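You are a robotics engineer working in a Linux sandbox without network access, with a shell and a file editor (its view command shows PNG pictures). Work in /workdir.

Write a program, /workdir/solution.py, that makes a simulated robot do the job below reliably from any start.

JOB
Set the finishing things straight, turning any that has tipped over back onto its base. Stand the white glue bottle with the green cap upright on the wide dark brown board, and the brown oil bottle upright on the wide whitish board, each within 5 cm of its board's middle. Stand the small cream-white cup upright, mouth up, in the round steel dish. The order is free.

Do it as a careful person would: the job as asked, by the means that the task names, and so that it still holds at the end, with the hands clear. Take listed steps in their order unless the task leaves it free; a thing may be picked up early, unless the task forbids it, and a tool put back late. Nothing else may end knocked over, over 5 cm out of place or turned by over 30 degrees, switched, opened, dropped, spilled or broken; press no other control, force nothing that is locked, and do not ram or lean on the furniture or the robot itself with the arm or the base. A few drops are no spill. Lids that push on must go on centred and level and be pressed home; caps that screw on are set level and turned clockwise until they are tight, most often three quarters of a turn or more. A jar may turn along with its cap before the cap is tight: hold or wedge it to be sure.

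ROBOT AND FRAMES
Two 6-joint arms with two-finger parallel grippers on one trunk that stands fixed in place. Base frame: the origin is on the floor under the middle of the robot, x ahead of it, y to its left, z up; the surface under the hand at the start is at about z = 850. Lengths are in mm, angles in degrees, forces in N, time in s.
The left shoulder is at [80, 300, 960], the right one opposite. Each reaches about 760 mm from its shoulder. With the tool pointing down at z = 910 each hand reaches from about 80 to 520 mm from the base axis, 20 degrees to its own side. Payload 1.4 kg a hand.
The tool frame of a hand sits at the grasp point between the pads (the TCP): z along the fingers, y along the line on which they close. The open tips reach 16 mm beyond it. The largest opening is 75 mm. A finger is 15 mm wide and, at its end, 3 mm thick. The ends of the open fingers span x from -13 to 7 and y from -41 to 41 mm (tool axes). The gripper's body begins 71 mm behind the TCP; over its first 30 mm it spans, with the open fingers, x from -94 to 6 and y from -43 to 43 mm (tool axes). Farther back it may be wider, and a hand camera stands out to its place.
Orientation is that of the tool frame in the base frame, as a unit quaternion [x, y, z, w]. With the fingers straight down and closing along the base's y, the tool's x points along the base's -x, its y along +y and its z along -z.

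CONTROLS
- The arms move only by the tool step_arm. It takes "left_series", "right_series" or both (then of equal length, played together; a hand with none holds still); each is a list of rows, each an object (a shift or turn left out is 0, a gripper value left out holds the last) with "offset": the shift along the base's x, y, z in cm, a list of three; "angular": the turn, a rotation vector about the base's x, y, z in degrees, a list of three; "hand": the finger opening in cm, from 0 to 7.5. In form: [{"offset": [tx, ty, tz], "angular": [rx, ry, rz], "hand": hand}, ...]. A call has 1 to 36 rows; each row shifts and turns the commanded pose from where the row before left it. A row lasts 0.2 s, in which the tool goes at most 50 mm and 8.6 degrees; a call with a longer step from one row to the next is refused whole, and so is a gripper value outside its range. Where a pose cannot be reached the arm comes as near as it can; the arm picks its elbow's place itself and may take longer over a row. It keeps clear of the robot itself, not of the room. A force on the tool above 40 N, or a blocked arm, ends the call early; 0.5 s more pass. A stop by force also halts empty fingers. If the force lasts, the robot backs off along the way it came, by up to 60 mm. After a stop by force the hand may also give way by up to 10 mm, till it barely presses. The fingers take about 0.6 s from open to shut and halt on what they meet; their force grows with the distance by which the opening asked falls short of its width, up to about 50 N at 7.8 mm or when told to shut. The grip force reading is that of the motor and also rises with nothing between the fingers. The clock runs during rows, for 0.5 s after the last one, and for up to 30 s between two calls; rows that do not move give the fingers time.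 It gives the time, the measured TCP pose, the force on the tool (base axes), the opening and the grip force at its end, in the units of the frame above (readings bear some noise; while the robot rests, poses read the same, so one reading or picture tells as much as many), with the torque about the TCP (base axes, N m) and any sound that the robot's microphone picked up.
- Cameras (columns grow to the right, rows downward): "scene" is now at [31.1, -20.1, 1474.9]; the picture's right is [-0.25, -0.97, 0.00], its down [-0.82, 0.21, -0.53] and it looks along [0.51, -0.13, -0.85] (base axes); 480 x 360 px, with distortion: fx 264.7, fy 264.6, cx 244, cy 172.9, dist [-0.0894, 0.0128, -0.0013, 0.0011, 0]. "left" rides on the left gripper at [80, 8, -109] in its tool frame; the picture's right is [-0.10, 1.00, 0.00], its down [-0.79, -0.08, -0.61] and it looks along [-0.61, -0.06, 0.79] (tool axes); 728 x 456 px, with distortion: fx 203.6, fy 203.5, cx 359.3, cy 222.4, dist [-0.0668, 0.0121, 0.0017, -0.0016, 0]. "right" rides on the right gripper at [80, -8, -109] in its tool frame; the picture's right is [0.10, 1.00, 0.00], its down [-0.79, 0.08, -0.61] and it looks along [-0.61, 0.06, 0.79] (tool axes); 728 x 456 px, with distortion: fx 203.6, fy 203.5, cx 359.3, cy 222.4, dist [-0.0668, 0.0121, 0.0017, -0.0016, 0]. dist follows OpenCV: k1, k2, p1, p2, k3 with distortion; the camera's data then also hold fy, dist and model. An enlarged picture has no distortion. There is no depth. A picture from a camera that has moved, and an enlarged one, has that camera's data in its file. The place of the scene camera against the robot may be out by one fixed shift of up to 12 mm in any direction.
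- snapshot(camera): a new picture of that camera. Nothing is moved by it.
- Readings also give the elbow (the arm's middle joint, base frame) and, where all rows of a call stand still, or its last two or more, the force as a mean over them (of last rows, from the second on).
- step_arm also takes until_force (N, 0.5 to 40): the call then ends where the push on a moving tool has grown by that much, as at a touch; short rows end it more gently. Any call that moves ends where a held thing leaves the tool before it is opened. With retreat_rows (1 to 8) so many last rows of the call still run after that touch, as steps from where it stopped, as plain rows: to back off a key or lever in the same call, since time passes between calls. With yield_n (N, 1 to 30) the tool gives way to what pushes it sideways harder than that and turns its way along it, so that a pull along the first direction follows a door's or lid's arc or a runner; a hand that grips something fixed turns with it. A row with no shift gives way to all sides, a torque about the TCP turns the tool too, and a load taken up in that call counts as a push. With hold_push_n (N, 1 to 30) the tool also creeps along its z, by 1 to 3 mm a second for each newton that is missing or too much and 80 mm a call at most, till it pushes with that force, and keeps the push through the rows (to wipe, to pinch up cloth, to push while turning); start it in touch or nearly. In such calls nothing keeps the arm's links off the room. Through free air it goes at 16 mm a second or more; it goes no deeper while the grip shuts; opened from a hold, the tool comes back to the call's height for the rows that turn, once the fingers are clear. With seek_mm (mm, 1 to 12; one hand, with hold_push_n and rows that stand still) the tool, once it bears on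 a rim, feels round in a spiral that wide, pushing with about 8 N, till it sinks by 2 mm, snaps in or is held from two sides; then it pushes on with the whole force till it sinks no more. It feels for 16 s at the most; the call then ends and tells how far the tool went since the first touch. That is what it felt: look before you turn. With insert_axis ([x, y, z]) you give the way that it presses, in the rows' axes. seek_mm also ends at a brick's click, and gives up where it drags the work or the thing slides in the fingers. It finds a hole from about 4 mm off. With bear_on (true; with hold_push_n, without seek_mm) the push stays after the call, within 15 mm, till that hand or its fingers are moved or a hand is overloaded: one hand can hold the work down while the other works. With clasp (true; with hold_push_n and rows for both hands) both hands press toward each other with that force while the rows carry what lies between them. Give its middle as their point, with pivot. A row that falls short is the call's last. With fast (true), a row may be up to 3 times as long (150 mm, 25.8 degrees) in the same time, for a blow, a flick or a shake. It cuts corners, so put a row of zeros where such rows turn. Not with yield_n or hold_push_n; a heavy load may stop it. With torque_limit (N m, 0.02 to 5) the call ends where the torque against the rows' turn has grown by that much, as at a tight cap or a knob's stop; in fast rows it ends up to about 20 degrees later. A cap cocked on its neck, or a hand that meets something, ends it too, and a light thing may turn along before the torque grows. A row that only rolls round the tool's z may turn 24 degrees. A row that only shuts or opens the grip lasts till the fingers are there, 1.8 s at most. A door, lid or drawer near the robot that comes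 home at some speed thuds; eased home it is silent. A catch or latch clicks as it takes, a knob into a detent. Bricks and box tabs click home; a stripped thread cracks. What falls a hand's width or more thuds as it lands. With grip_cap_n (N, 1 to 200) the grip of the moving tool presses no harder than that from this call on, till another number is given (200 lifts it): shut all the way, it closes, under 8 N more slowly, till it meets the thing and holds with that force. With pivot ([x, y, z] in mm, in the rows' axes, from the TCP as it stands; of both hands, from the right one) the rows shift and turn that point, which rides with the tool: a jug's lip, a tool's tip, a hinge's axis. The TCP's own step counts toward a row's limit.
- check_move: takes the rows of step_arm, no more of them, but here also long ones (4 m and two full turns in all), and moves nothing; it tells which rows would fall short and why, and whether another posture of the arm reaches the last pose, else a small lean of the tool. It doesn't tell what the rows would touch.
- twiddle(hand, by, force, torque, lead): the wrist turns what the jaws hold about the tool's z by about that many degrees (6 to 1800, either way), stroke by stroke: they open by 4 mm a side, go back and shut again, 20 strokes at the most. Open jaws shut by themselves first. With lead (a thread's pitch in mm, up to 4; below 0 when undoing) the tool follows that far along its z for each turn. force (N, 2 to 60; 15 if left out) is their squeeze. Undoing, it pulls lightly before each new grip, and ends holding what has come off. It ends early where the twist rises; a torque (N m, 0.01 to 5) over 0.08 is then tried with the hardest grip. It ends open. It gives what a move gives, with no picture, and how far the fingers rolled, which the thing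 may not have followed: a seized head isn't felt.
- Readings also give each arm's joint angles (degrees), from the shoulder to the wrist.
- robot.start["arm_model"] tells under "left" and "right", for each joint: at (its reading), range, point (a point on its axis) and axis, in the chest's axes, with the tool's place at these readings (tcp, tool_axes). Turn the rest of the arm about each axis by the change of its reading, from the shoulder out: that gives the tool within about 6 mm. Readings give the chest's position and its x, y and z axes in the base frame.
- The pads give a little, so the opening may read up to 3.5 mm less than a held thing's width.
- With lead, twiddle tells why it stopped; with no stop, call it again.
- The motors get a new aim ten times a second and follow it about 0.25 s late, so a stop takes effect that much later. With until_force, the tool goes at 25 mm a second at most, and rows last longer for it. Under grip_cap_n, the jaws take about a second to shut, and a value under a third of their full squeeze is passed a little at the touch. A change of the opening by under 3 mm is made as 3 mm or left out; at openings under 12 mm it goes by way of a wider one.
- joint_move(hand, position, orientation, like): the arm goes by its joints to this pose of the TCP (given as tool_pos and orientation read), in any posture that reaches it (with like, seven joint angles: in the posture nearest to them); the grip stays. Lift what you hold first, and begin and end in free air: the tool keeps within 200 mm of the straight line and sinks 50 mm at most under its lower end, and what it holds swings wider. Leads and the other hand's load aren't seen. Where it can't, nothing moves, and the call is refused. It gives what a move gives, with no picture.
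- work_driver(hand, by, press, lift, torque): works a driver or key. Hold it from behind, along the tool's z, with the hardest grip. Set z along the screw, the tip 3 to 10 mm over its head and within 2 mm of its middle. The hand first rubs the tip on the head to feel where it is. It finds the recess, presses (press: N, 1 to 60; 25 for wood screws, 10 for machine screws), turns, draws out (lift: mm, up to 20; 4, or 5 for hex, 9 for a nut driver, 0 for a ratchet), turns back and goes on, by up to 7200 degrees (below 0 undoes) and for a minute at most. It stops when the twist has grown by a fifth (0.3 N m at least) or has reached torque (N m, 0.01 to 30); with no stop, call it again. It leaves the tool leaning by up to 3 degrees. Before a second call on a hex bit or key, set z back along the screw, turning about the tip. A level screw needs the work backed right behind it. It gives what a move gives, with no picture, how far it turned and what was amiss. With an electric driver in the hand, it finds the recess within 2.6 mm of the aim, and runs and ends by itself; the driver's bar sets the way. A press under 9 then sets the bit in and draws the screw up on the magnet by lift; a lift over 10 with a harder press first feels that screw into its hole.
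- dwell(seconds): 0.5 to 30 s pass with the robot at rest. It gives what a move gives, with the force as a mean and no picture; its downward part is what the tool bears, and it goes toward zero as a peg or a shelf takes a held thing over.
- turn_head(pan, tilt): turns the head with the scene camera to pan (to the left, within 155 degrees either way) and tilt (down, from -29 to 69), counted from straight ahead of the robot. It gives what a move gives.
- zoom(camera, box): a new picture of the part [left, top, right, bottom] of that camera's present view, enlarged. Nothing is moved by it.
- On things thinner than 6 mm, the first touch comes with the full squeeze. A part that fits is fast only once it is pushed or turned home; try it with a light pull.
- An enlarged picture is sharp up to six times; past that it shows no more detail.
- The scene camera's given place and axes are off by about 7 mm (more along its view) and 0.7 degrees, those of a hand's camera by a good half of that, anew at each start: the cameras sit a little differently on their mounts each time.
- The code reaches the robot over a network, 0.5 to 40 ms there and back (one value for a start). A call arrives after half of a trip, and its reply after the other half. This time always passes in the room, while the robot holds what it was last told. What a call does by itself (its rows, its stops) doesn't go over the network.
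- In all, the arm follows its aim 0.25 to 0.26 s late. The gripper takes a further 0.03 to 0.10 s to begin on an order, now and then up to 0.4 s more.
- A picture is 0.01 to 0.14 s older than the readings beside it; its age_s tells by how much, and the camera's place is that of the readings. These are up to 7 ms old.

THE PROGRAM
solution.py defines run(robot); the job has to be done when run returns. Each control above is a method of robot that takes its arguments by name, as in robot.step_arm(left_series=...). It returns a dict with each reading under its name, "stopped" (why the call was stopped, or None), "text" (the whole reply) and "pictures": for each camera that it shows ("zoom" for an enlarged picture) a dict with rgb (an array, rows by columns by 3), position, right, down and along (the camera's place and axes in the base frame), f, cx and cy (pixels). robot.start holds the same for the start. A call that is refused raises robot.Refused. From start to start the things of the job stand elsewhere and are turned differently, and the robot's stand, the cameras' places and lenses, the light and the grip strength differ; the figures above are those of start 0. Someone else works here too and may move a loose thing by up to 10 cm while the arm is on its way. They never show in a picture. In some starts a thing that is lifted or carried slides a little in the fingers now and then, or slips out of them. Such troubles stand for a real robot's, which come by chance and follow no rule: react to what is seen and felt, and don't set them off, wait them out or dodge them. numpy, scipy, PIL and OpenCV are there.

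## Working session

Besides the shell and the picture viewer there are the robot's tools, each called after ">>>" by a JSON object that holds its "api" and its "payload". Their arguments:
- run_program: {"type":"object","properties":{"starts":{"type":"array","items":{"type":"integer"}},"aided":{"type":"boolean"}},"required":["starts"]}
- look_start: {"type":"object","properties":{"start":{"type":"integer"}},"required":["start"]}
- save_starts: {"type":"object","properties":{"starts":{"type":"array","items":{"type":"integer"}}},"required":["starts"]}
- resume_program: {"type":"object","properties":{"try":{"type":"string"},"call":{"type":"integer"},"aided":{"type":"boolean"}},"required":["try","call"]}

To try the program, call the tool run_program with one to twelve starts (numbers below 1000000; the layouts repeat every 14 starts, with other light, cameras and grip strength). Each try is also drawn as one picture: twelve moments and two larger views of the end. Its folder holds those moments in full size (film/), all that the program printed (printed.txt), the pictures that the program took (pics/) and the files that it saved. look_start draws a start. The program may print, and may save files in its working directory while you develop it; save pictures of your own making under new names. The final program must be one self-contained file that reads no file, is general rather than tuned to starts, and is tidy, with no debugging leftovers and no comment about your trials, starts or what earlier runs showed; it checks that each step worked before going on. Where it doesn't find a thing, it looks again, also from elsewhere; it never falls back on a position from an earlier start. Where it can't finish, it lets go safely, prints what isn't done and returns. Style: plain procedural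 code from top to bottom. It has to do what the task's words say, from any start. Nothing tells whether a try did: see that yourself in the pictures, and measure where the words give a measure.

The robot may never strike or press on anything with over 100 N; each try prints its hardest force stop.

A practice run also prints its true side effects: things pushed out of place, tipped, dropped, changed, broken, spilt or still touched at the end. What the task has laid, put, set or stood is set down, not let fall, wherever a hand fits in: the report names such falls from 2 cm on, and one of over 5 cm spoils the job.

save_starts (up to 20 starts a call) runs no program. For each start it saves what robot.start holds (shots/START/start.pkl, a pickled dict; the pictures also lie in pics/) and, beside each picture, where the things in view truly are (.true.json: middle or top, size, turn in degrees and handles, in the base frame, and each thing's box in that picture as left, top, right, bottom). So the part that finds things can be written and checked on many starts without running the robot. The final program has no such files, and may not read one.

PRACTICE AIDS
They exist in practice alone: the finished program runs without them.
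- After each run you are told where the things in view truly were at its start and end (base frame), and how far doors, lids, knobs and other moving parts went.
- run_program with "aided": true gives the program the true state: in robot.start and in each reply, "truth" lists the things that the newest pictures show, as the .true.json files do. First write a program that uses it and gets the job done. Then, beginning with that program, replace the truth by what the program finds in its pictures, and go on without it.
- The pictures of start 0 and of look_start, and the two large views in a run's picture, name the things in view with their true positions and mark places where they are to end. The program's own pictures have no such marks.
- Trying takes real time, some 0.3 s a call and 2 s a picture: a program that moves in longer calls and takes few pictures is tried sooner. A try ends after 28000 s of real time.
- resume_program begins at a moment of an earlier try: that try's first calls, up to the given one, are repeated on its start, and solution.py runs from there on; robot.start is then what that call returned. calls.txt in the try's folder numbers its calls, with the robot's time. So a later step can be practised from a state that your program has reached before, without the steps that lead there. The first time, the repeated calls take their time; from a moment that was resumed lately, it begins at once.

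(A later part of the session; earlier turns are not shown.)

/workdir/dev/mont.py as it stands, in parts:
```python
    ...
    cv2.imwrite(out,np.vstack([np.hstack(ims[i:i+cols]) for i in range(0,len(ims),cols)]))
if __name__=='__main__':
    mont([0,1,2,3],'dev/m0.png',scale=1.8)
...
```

View /workdir/dev/m0.png

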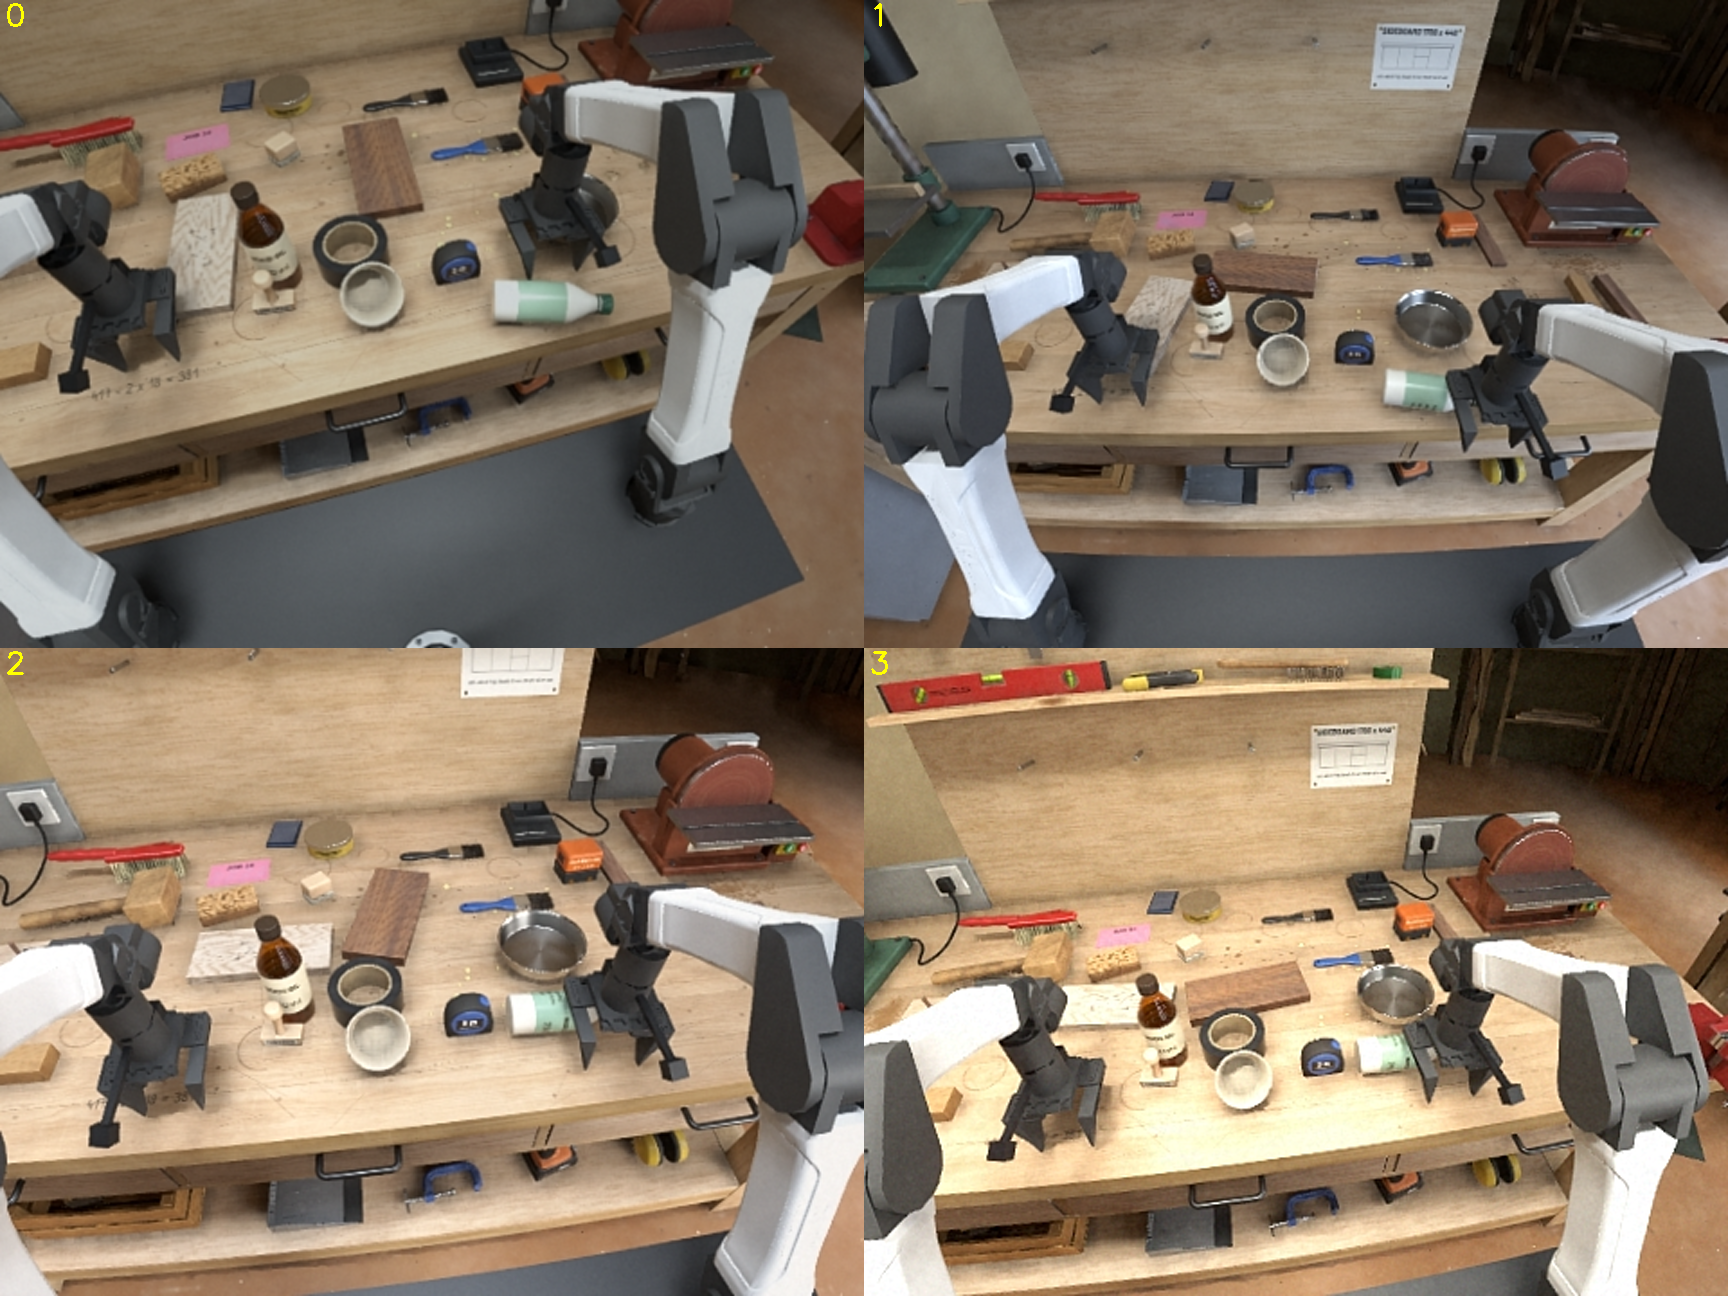

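View /workdir/dev/m1.png

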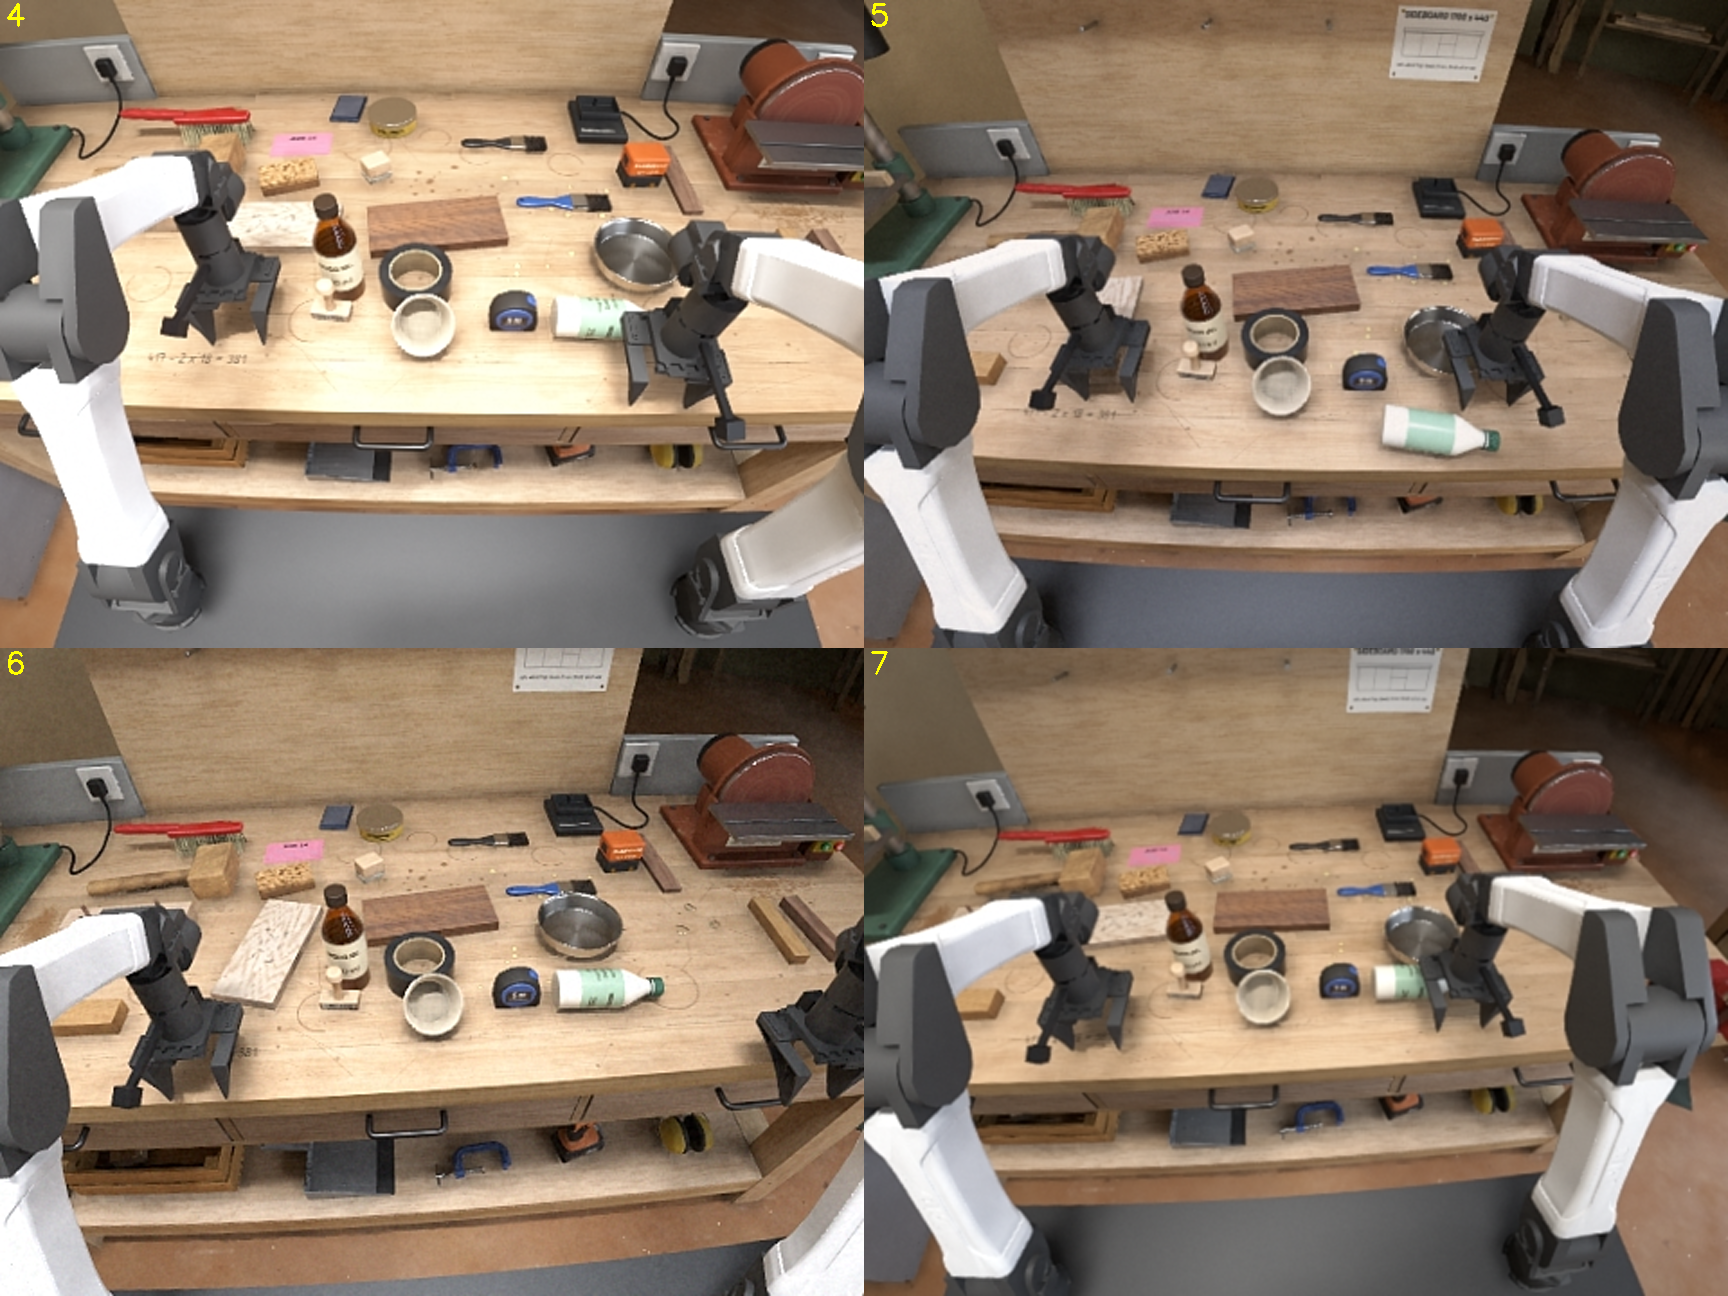

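View /workdir/dev/m2.png

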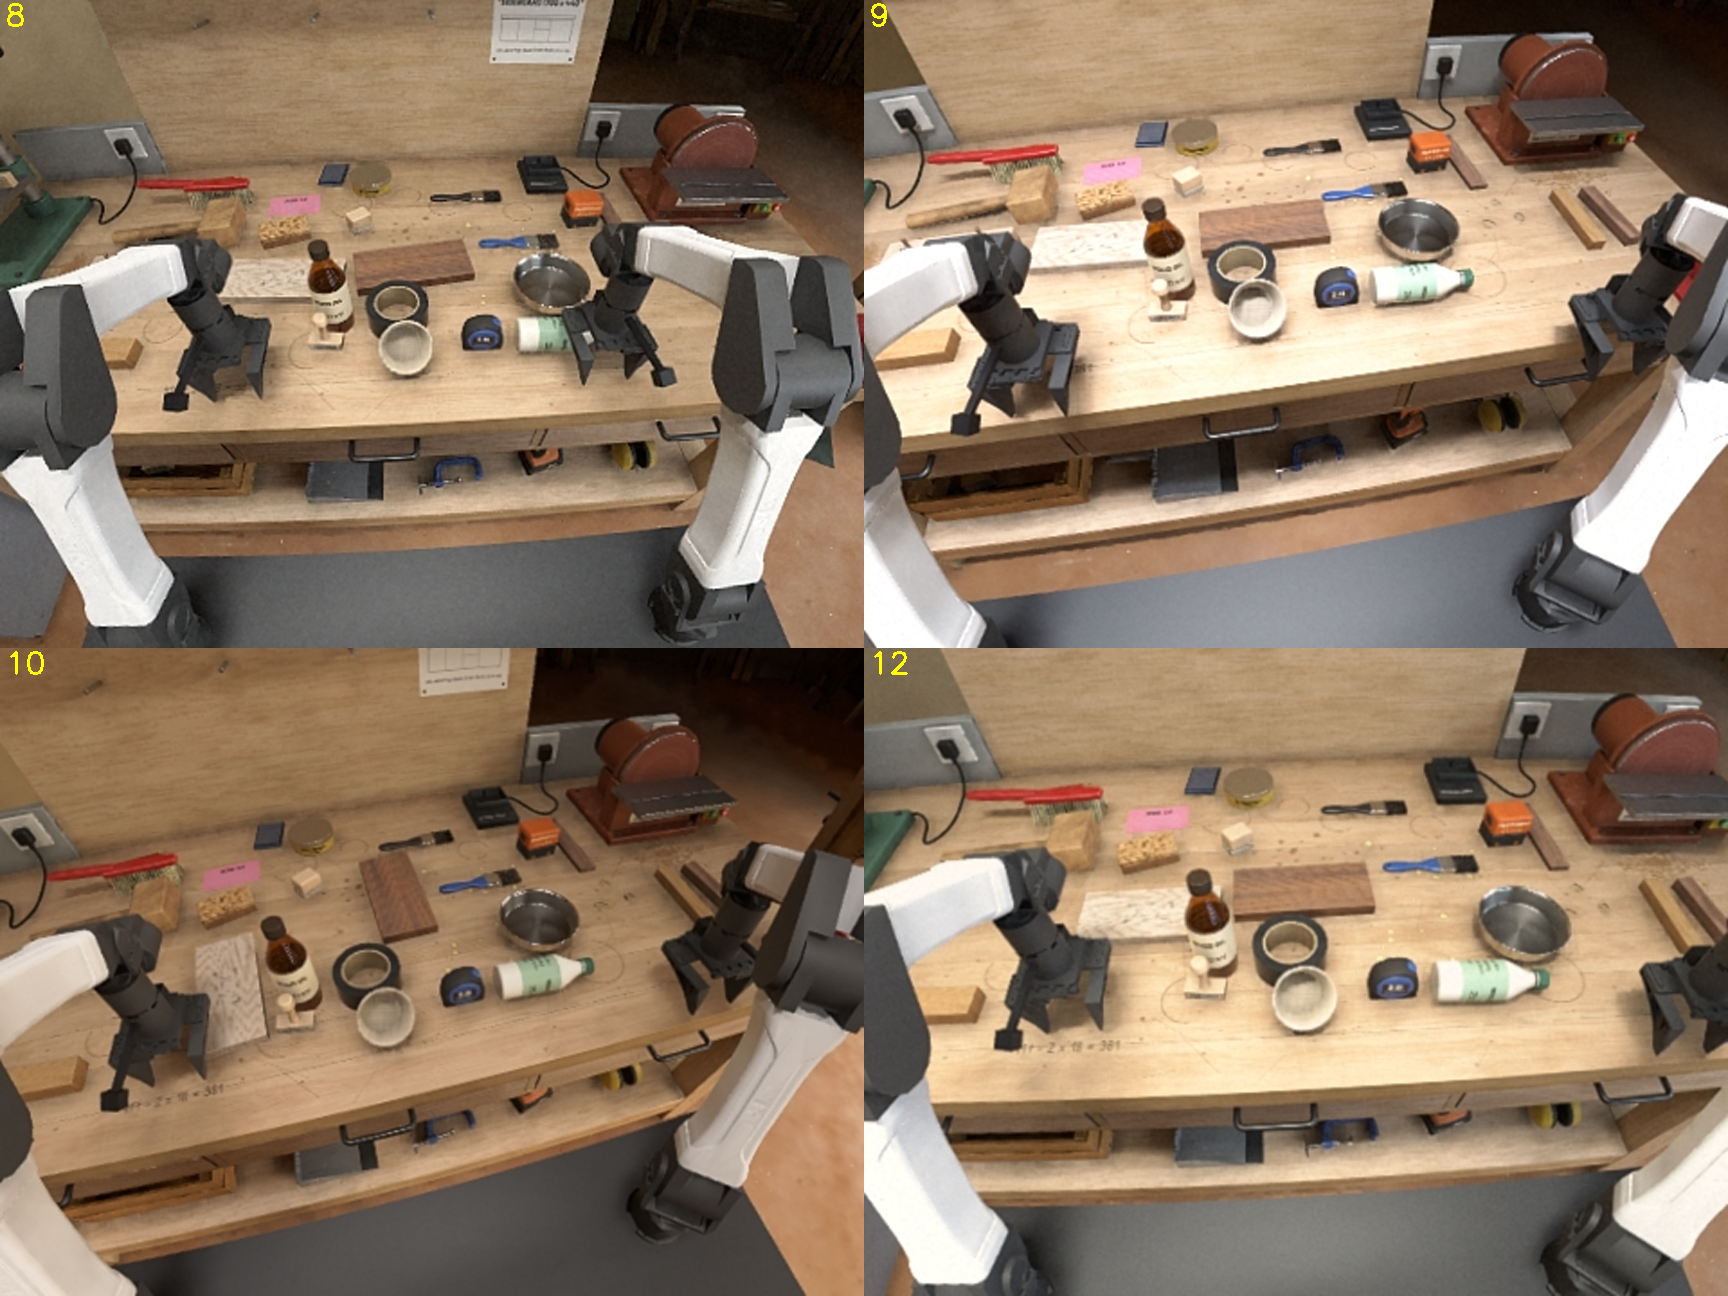

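```bash
cd /workdir; cat > solution.py <<'E'
import numpy as np, pickle, time, cv2
def proj(p,P):
    d=np.array(P)-p['position']; z=d@p['along']
    return p['cx']+p['f']*(d@p['right'])/z, p['cy']+p['f']*(d@p['down'])/z
def run(robot):
    log=[]
    s=robot.start
    print([k for k in s], [m for m in dir(robot) if not m.startswith('_')])
    T={t['name']:t for t in s['truth']} if isinstance(s['truth'],list) else s['truth']
    print(T)
    t=time.time()
    r=robot.step_arm(left_series=[{'offset':[0,0,3]}]*5+[{'offset':[-3,4,0]}]*5,right_series=[{'offset':[0,0,3]}]*5+[{'offset':[-3,-4,0]}]*5)
    print(time.time()-t,r['text'],list(r['pictures'])); log.append(r)
    r=robot.turn_head(pan=0,tilt=50); print(r['text'],list(r['pictures'])); log.append(r)
    r=robot.snapshot(camera='scene'); print(r['text']); log.append(r)
    p=r['pictures']['scene']
    for n in ['glue bottle','oil bottle','oil dish','steel parts dish','ash board','walnut board']:
        if n not in T: continue
        u,v=proj(p,T[n]['centre'])
        r=robot.zoom(camera='scene',box=[u-48,v-48,u+48,v+48]); log.append(r)
        print(r['text'],{k:(v if k!='rgb' else v.shape) for k,v in r['pictures']['zoom'].items()})
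    r=robot.zoom(camera='scene',box=[100,80,400,260]); log.append(r)
    print(r['text'],{k:(v if k!='rgb' else v.shape) for k,v in r['pictures']['zoom'].items()})
    r=robot.zoom(camera='left',box=[200,100,520,340]); log.append(r)
    print(r['text'],{k:(v if k!='rgb' else v.shape) for k,v in r['pictures']['zoom'].items()})
    r=robot.check_move(right_series=[{'offset':[50,0,0]}]); print(r)
    r=robot.dwell(seconds=1); print(r)
E
```

```text
(no output)
```

>>> {"api": "run_program", "payload": {"starts": [0], "aided": true}}

```text
start 0: the program ran to its end; ended at 5 s after 13 calls; force stops 0; side effects: none; picture: runs/002_start0/film.png
truly, at the start (base frame, mm): glue bottle middle [347.0, -272.0, 880.0], turned -17.0 degrees; walnut board middle [714.0, -91.0, 861.0], turned 179.0 degrees; oil bottle middle [514.0, 105.0, 944.0], turned -90.0 degrees; ash board middle [596.0, 229.0, 860.0], turned -5.0 degrees; oil dish middle [423.0, -23.0, 891.0], turned -85.0 degrees; lid middle [323.0, -348.0, 880.0], turned -17.0 degrees; steel parts dish middle [513.0, -377.0, 871.0], turned 128.0 degrees; tape measure middle [450.0, -160.0, 883.0], turned -90.0 degrees; rubber stamp middle [465.0, 120.0, 889.0], turned -96.0 degrees; lid middle [514.0, 105.0, 1033.0], turned -90.0 degrees; oak rail middle [450.0, 570.0, 865.0], turned -90.0 degrees; wood shaving middle [590.0, -500.0, 852.0], turned -128.0 degrees; duct tape middle [517.0, -10.0, 874.0], turned -90.0 degrees; right dowel middle [670.0, 460.0, 898.0], slid to 0.0 (shut 0.0, open 14.0); glue brush middle [720.0, -280.0, 857.0], turned -90.0 degrees; wood shaving middle [600.0, -570.0, 853.0], turned 8.0 degrees
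truly, at the end (base frame, mm): glue bottle middle [347.0, -272.0, 880.0], turned -17.0 degrees; walnut board middle [714.0, -91.0, 861.0], turned 179.0 degrees; oil bottle middle [514.0, 105.0, 944.0], turned -90.0 degrees; ash board middle [596.0, 229.0, 860.0], turned -5.0 degrees; oil dish middle [423.0, -23.0, 891.0], turned -85.0 degrees; spare dish top [513.0, -377.0, 864.0], turned 128.0 degrees; lid middle [323.0, -348.0, 880.0], turned -17.0 degrees; tape measure middle [450.0, -160.0, 883.0], turned -90.0 degrees; steel parts dish middle [513.0, -377.0, 871.0], turned 128.0 degrees; lid middle [514.0, 105.0, 1033.0], turned -90.0 degrees; rubber stamp middle [465.0, 120.0, 889.0], turned -96.0 degrees; oak rail middle [450.0, 570.0, 865.0], turned -90.0 degrees; wood shaving middle [590.0, -500.0, 852.0], turned -128.0 degrees; right dowel middle [670.0, 460.0, 898.0], slid to 0.0 (shut 0.0, open 14.0); duct tape middle [517.0, -10.0, 874.0], turned -90.0 degrees; glue brush middle [720.0, -280.0, 857.0], turned -90.0 degrees
truly, parts that move: right dowel slides from 0 (shut) to 14 (open) mm: 0 at the start, 0 to 0 on the way, 0 at the end
89.7, -0.3], 'right_elbow': [191.0, -298.8, 1199.0], 'chest position': [-0.0, 0.0, 960.0], 'chest axes': [[1.0, 0.0, 0.0], [0.0, 1.0, 0.0], [0.0, 0.0, 1.0]], 'head pan, tilt': [0.1, 50.0], 'truth': [{'name': 'glue bottle', 'centre': [347.0, -272.0, 880.0], 'size': [60.0, 60.0, 168.0], 'yaw': -17.0, 'tilt': 90, 'foot_top_z': [847.0, 913.0]}, {'name': 'walnut board', 'centre': [714.0, -91.0, 861.0], 'size': [240.0, 110.0, 22.0], 'yaw': 179.0, 'tilt': 0, 'foot_top_z': [850.0, 872.0]}, {'name': 'oil bottle', 'centre': [514.0, 105.0, 944.0], 'size': [64.0, 64.0, 188.0], 'yaw': -90.0, 'tilt': 0, 'foot_top_z': [850.0, 1038.0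]}, {'name': 'ash board', 'centre': [596.0, 229.0, 860.0], 'size': [240.0, 110.0, 20.0], 'yaw': -5.0, 'tilt': 0, 'foot_top_z': [850.0, 870.0]}, {'name': 'oil dish', 'centre': [423.0, -23.0, 891.0], 'size': [90.0, 88.0, 46.0], 'yaw': -85.0, 'tilt': 46, 'foot_top_z': [838.0, 944.0]}, {'name': 'spare dish', 'top': [513.0, -377.0, 864.0], 'size': [94.0, 94.0], 'yaw': 128.0}, {'name': 'lid', 'centre': [323.0, -348.0, 880.0], 'size': [30.0, 30.0, 16.0], 'yaw': -17.0, 'tilt': 90, 'foot_top_z': [864.0, 896.0]}, {'name': 'tape measure', 'centre': [450.0, -160.0, 883.0], 'size': [72.0, 32.0, 67.0], 'yaw': -90.0, 'tilt': 1, 'foot_top_z': [850.0, 917.0]}, {'name': 'steel parts dish', 'centre': [513.0, -377.0, 871.0], 'size': [150.0, 146.0, 42.0], 'yaw': 128.0, 'tilt': 0, 'foot_top_z': [850.0, 892.0]}, {'name': 'lid', 'centre': [514.0, 105.0, 1033.0], 'size': [32.0, 32.0, 16.0], 'yaw': -90.0, 'tilt': 0, 'foot_top_z': [1025.0, 1041.0]}, {'name': 'rubber stamp', 'centre': [465.0, 120.0, 889.0], 'size': [62.0, 28.0, 78.0], 'yaw': -96.0, 'tilt': 0, 'foot_top_z': [850.0, 928.0], 'handles': [[465.0, 120.0, 910.0]]}, {'name': 'oak rail', 'centre': [450.0, 570.0, 865.0], 'size': [200.0, 50.0, 30.0], 'yaw': -90.0, 'tilt': 0, 'foot_top_z': [850.0, 880.0]}, {'name': 'wood shaving', 'centre': [590.0, -500.0, 852.0], 'size': [29.0, 23.0, 5.0], 'yaw': -128.0, 'tilt': 0, 'foot_top_z': [850.0, 855.0]}, {'name': 'right dowel', 'centre': [670.0, 460.0, 898.0], 'moves': 'slides', 'axis': [0.0, 0.0, -1.0], 'now': 0.0, 'shut_open': [0.0, 14.0]}, {'name': 'duct tape', 'centre': [517.0, -10.0, 874.0], 'size': [115.0, 115.0, 48.0], 'yaw': -90.0, 'tilt': 0, 'foot_top_z': [850.0, 898.0]}, {'name': 'glue brush', 'centre': [720.0, -280.0, 857.0], 'size': [176.0, 41.0, 13.0], 'yaw': -90.0, 'tilt': 0, 'foot_top_z':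 [850.0, 863.0], 'handles': [[720.0, -229.0, 856.0]]}], 'pictures': {}}
```

```bash
cd /workdir; ls -R runs/002_start0 | head -80; cat runs/002_start0/calls.txt; cut -c1-900 runs/002_start0/printed.txt
```

```text
runs/002_start0:
calls.txt
film
film.png
pics
printed.txt
solution.py

runs/002_start0/film:
00_0s.png
01_0s.png
02_0s.png
03_3s.png
04_3s.png
05_3s.png
06_3s.png
07_3s.png
08_3s.png
09_5s.png
10_5s.png
11_5s.png

runs/002_start0/pics:
000_left.json
000_left.png
000_right.json
000_right.png
000_scene.json
000_scene.png
003_scene.json
003_scene.png
004_zoom.json
004_zoom.png
005_zoom.json
005_zoom.png
006_zoom.json
006_zoom.png
007_zoom.json
007_zoom.png
008_zoom.json
008_zoom.png
009_zoom.json
009_zoom.png
010_zoom.json
010_zoom.png
011_zoom.json
011_zoom.png
1 1.6 s step_arm
2 2.8 s turn_head
3 2.8 s snapshot
4 2.8 s zoom
5 2.8 s zoom
6 2.9 s zoom
7 2.9 s zoom
8 2.9 s zoom
9 2.9 s zoom
10 3.0 s zoom
11 3.0 s zoom
12 3.0 s check_move
13 4.5 s dwell
['stopped', 'text', 'time_s', 'left_tool_pos', 'left_orientation', 'left_wrist_force', 'left_wrist_torque', 'left_opening', 'left_grasp_force', 'left_joint angles', 'left_elbow', 'right_tool_pos', 'right_orientation', 'right_wrist_force', 'right_wrist_torque', 'right_opening', 'right_grasp_force', 'right_joint angles', 'right_elbow', 'chest position', 'chest axes', 'head pan, tilt', 'truth', 'pictures', 'arm_model'] ['Refused', 'start']
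{'glue bottle': {'name': 'glue bottle', 'centre': [347.0, -272.0, 880.0], 'size': [60.0, 60.0, 168.0], 'yaw': -17.0, 'tilt': 90, 'foot_top_z': [847.0, 913.0]}, 'walnut board': {'name': 'walnut board', 'centre': [714.0, -91.0, 861.0], 'size': [240.0, 110.0, 22.0], 'yaw': 179.0, 'tilt': 0, 'foot_top_z': [850.0, 872.0]}, 'oil bottle': {'name': 'oil bottle', 'centre': [514.0, 105.0, 944.0], 'size': [64.0, 64.0, 188.0], 'yaw': -90.0, 'tilt': 0, 'foot_top_z': [850.0, 1038.0]}, 'ash board': {'name': 'ash board', 'centre': [596.0, 229.0, 860.0], 'size': [240.0, 110.0, 20.0], 'yaw': -5.0, 'tilt': 0, 'foot_top_z': [850.0, 870.0]}, 'oil dish': {'name': 'oil dish', 'centre': [423.0, -23.0, 891.0], 'size': [90.0, 88.0, 46.0], 'yaw': -85.0, 'tilt': 46, 'foot_top_z': [838.0, 944.0]}, 'lid': {'name': 'lid', 'centre': [514.0, 105.0, 1033.0], 'size': [32.0, 32.0, 16.0], 'yaw': -90.0, 'tilt': 0, 'foot_top_
4.846857786178589 time_s: 1.6
left_tool_pos: [396.8, 296.7, 1010.8]
left_orientation: [0.006, 1.0, -0.004, 0.005]
left_wrist_force: [-4.9, 1.1, -2.2]
left_wrist_torque: [-0.01, -0.05, -0.02]
left_opening: 75.0
left_grasp_force: 0.0
left_joint angles: [0.4, 25.0, 0.0, 66.9, 87.6, 89.6, -0.3]
left_elbow: [190.9, 299.0, 1199.0]
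left hand out of reach, approached as far as the arm can: row 5 (row 5: joint 4 at its end (1 is at the shoulder); short by 26.0 mm and 0.0 degrees)
right_tool_pos: [402.9, -297.6, 1012.9]
right_orientation: [-0.005, 1.0, 0.003, 0.02]
right_wrist_force: [-5.7, 0.1, -3.1]
right_wrist_torque: [-0.02, -0.15, 0.02]
right_opening: 75.0
right_grasp_force: 0.0
right_joint angles: [0.3, 25.0, 0.0, 66.1, 86.7, 89.7, -0.3]
right_elbow: [191.0, -298.8, 1199.0]
right hand out of reach, approached as far as the arm can: row 5 (row 5: joint 4 at its end (1 is at the shoulder); short by 26.0 mm and 0.0 degrees)
left joints allow a turn about the tool's z of: [120.0, -120.0]
right joints allow a turn about the tool's z of: [120.0, -120.0]
chest position: [-0.0, 0.0, 960.0]
chest axes: [[1.0, 0.0, 0.0], [0.0, 1.0, 0.0], [0.0, 0.0, 1.0]]
head pan, tilt: [-14.6, 58.0] []
time_s: 2.8
left_tool_pos: [396.8, 296.7, 1010.8]
left_orientation: [0.006, 1.0, -0.004, 0.005]
left_wrist_force: [-3.6, -0.3, -1.8]
left_wrist_torque: [-0.03, -0.01, -0.01]
left_opening: 75.0
left_grasp_force: 0.0
left_joint angles: [0.4, 25.0, 0.0, 66.9, 87.6, 89.6, -0.3]
left_elbow: [190.9, 299.0, 1199.0]
right_tool_pos: [403.0, -297.6, 1012.9]
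right_orientation: [-0.006, 1.0, 0.003, 0.02]
right_wrist_force: [-5.0, 0.2, -2.5]
right_wrist_torque: [0.0, -0.19, 0.05]
right_opening: 75.0
right_grasp_force: 0.2
right_joint angles: [0.3, 25.0, 0.0, 66.1, 86.7, 89.7, -0.3]
right_elbow: [191.0, -298.8, 1199.0]
chest position: [-0.0, 0.0, 960.0]
chest axes: [[1.0, 0.0, 0.0], [0.0, 1.0, 0.0], [0.0, 0.0, 1.0]]
head pan, tilt: [0.1, 50.0] []
taken
3.52 times; it has an f, cx and cy of its own {'position': array([4.4000e+01, 1.0000e-01, 1.4867e+03]), 'right': array([ 0.001, -1.   ,  0.   ]), 'down': array([-7.662e-01, -7.000e-04, -6.426e-01]), 'along': array([ 6.426e-01,  6.000e-04, -7.662e-01]), 'f': 933.0, 'cx': -159.9, 'cy': -54.8, 'age_s': 0.053, 'rgb': (358, 480, 3)}
3.68 times; it has an f, cx and cy of its own {'position': array([4.4000e+01, 1.0000e-01, 1.4867e+03]), 'right': array([ 0.001, -1.   ,  0.   ]), 'down': array([-0.7662, -0.0008, -0.6426]), 'along': array([ 6.426e-01,  6.000e-04, -7.662e-01]), 'f': 974.4, 'cx': 383.8, 'cy': 194.6, 'age_s': 0.05, 'rgb': (358, 480, 3)}
3.68 times; it has an f, cx and cy of its own {'position': array([4.4000e+01, 1.0000e-01, 1.4867e+03]), 'right': array([ 0.001, -1.   ,  0.   ]), 'down': array([-0.7662, -0.0008, -0.6426]), 'along': array([ 6.426e-01,  6.000e-04, -7.662e-01]), 'f': 975.4, 'cx': 206.7, 'cy': 48.3, 'age_s': 0.046, 'rgb': (358, 480, 3)}
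3.57 times; it has an f, cx and cy of its own {'position': array([4.4000e+01, 1.0000e-01, 1.4867e+03]), 'right': array([ 0.001, -1.   ,  0.   ]), 'down': array([-0.7662, -0.0008, -0.6426]), 'along': array([ 6.426e-01,  7.000e-04, -7.662e-01]), 'f': 945.5, 'cx': -237.5, 'cy': 131.3, 'age_s': 0.033, 'rgb': (358, 480, 3)}
3.65 times; it has an f, cx and cy of its own {'position': array([4.4000e+01, 1.0000e-01, 1.4867e+03]), 'right': array([ 0.001, -1.   ,  0.   ]), 'down': array([-0.7662, -0.0008, -0.6426]), 'along': array([ 6.426e-01,  7.000e-04, -7.662e-01]), 'f': 965.8, 'cx': 509.5, 'cy': 203.0, 'age_s': 0.029, 'rgb': (358, 480, 3)}
3.69 times; it has an f, cx and cy of its own {'position': array([4.4000e+01, 1.0000e-01, 1.4867e+03]), 'right': array([ 0.001, -1.   ,  0.   ]), 'down': array([-0.7662, -0.0008, -0.6426]), 'along': array([ 6.426e-01,  7.000e-04, -7.662e-01]), 'f': 976.3, 'cx': 139.9, 'cy': 300.3, 'age_s': 0.026, 'rgb': (358, 480, 3)}
1.54 times; it has an f, cx and cy of its own {'position': array([4.4000e+01, 1.0000e-01, 1.4867e+03]), 'right': array([ 0.001, -1.   ,  0.   ]), 'down': array([-0.7662, -0.0008, -0.6426]), 'along': array([ 6.426e-01,  7.000e-04, -7.662e-01]), 'f': 406.7, 'cx': 230.3, 'cy': 183.3, 'age_s': 0.046, 'rgb': (358, 480, 3)}
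1.77 times; it has an f, cx and cy of its own {'position': array([ 315.6,  306.3, 1119.6]), 'right': array([ 0.1099,  0.994 , -0.0052]), 'down': array([ 0.7804, -0.083 ,  0.6199]), 'along': array([ 0.6156, -0.0723, -0.7847]), 'f': 360.6, 'cx': 360.8, 'cy': 232.6, 'age_s': 0.047, 'rgb': (453, 728, 3)}
{'stopped': None, 'text': 'right hand would fall short: row 1 (row 1: joint 4 at its end (1 is at the shoulder); short by 496.0 mm and 0.0 degrees; no clear posture reaches the last pose from here)', 'right hand would fall short': 'row 1 (row 1: joint 4 at its end (1 is at the shoulder); short by 496.0 mm and 0.0 degrees; no clear posture reaches the last pose from here)', 'truth': [{'name': 'glue bottle', 'centre': [347.0, -272.0, 880.0], 'size': [60.0, 60.0, 168.0], 'yaw': -17.0, 'tilt': 90, 'foot_top_z': [847.0, 913.0]}, {'name': 'walnut board', 'centre': [714.0, -91.0, 861.0], 'size': [240.0, 110.0, 22.0], 'yaw': 179.0, 'tilt': 0, 'foot_top_z': [850.0, 872.0]}, {'name': 'oil bottle', 'centre': [514.0, 105.0, 944.0], 'size': [64.0, 64.0, 188.0], 'yaw': -90.0, 'tilt': 0, 'foot_top_z': [850.0, 1038.0]}, {'name': 'ash board', 'centre': [596.0, 229.0, 860.0], 'size': [240.0, 110.0, 20.0],
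{'stopped': None, 'text': 'time_s: 4.5\nleft_tool_pos: [396.9, 296.7, 1010.9]\nleft_orientation: [0.006, 1.0, -0.004, 0.005]\nleft_wrist_force: [-3.2, -0.1, -2.4]\nleft_mean force: [-3.86, 0.16, -2.11]\nleft_wrist_torque: [0.03, -0.04, -0.01]\nleft_opening: 75.0\nleft_grasp_force: 0.0\nleft_joint angles: [0.4, 25.0, 0.0, 66.8, 87.6, 89.6, -0.3]\nleft_elbow: [190.9, 299.0, 1199.0]\nright_tool_pos: [403.1, -297.6, 1012.9]\nright_orientation: [-0.006, 1.0, 0.003, 0.02]\nright_wrist_force: [-5.9, -0.6, -3.2]\nright_mean force: [-5.34, -0.4, -2.98]\nright_wrist_torque: [-0.01, -0.13, 0.02]\nright_opening: 75.0\nright_grasp_force: 0.0\nright_joint angles: [0.3, 25.0, 0.0, 66.1, 86.7, 89.7, -0.3]\nright_elbow: [191.0, -298.8, 1199.0]\nchest position: [-0.0, 0.0, 960.0]\nchest axes: [[1.0, 0.0, 0.0], [0.0, 1.0, 0.0], [0.0, 0.0, 1.0]]\nhead pan, tilt: [0.1, 50.0]', 'time_s': 4.5, 'left_tool_pos':
```

```bash
cd /workdir; cat > dev/tile.py <<'E'
import sys,cv2,numpy as np
def tile(files,out,cols=3,w=None,label=True):
    ims=[cv2.imread(f) if isinstance(f,str) else f for f in files]
    if w: ims=[cv2.resize(i,(w,int(i.shape[0]*w/i.shape[1])),interpolation=cv2.INTER_AREA if w<i.shape[1] else cv2.INTER_CUBIC) for i in ims]
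    H=max(i.shape[0] for i in ims);W=max(i.shape[1] for i in ims)
    o=np.zeros((H*((len(ims)+cols-1)//cols),W*cols,3),np.uint8)
    for k,i in enumerate(ims):
        i=i.copy()
        if label and isinstance(files[k],str): cv2.putText(i,files[k].split('/')[-1][:-4],(3,14),0,.5,(0,255,255),1)
        o[k//cols*H:k//cols*H+i.shape[0],k%cols*W:k%cols*W+i.shape[1]]=i
    cv2.imwrite(out,o)
if __name__=='__main__':
    tile(sys.argv[4:],sys.argv[1],int(sys.argv[2]),int(sys.argv[3]) or None)
E
python3 dev/tile.py dev/t.png 3 560 runs/002_start0/pics/0{03,04,05,06,07,08,09,10,11}*.png
```

```text
(no output)
```

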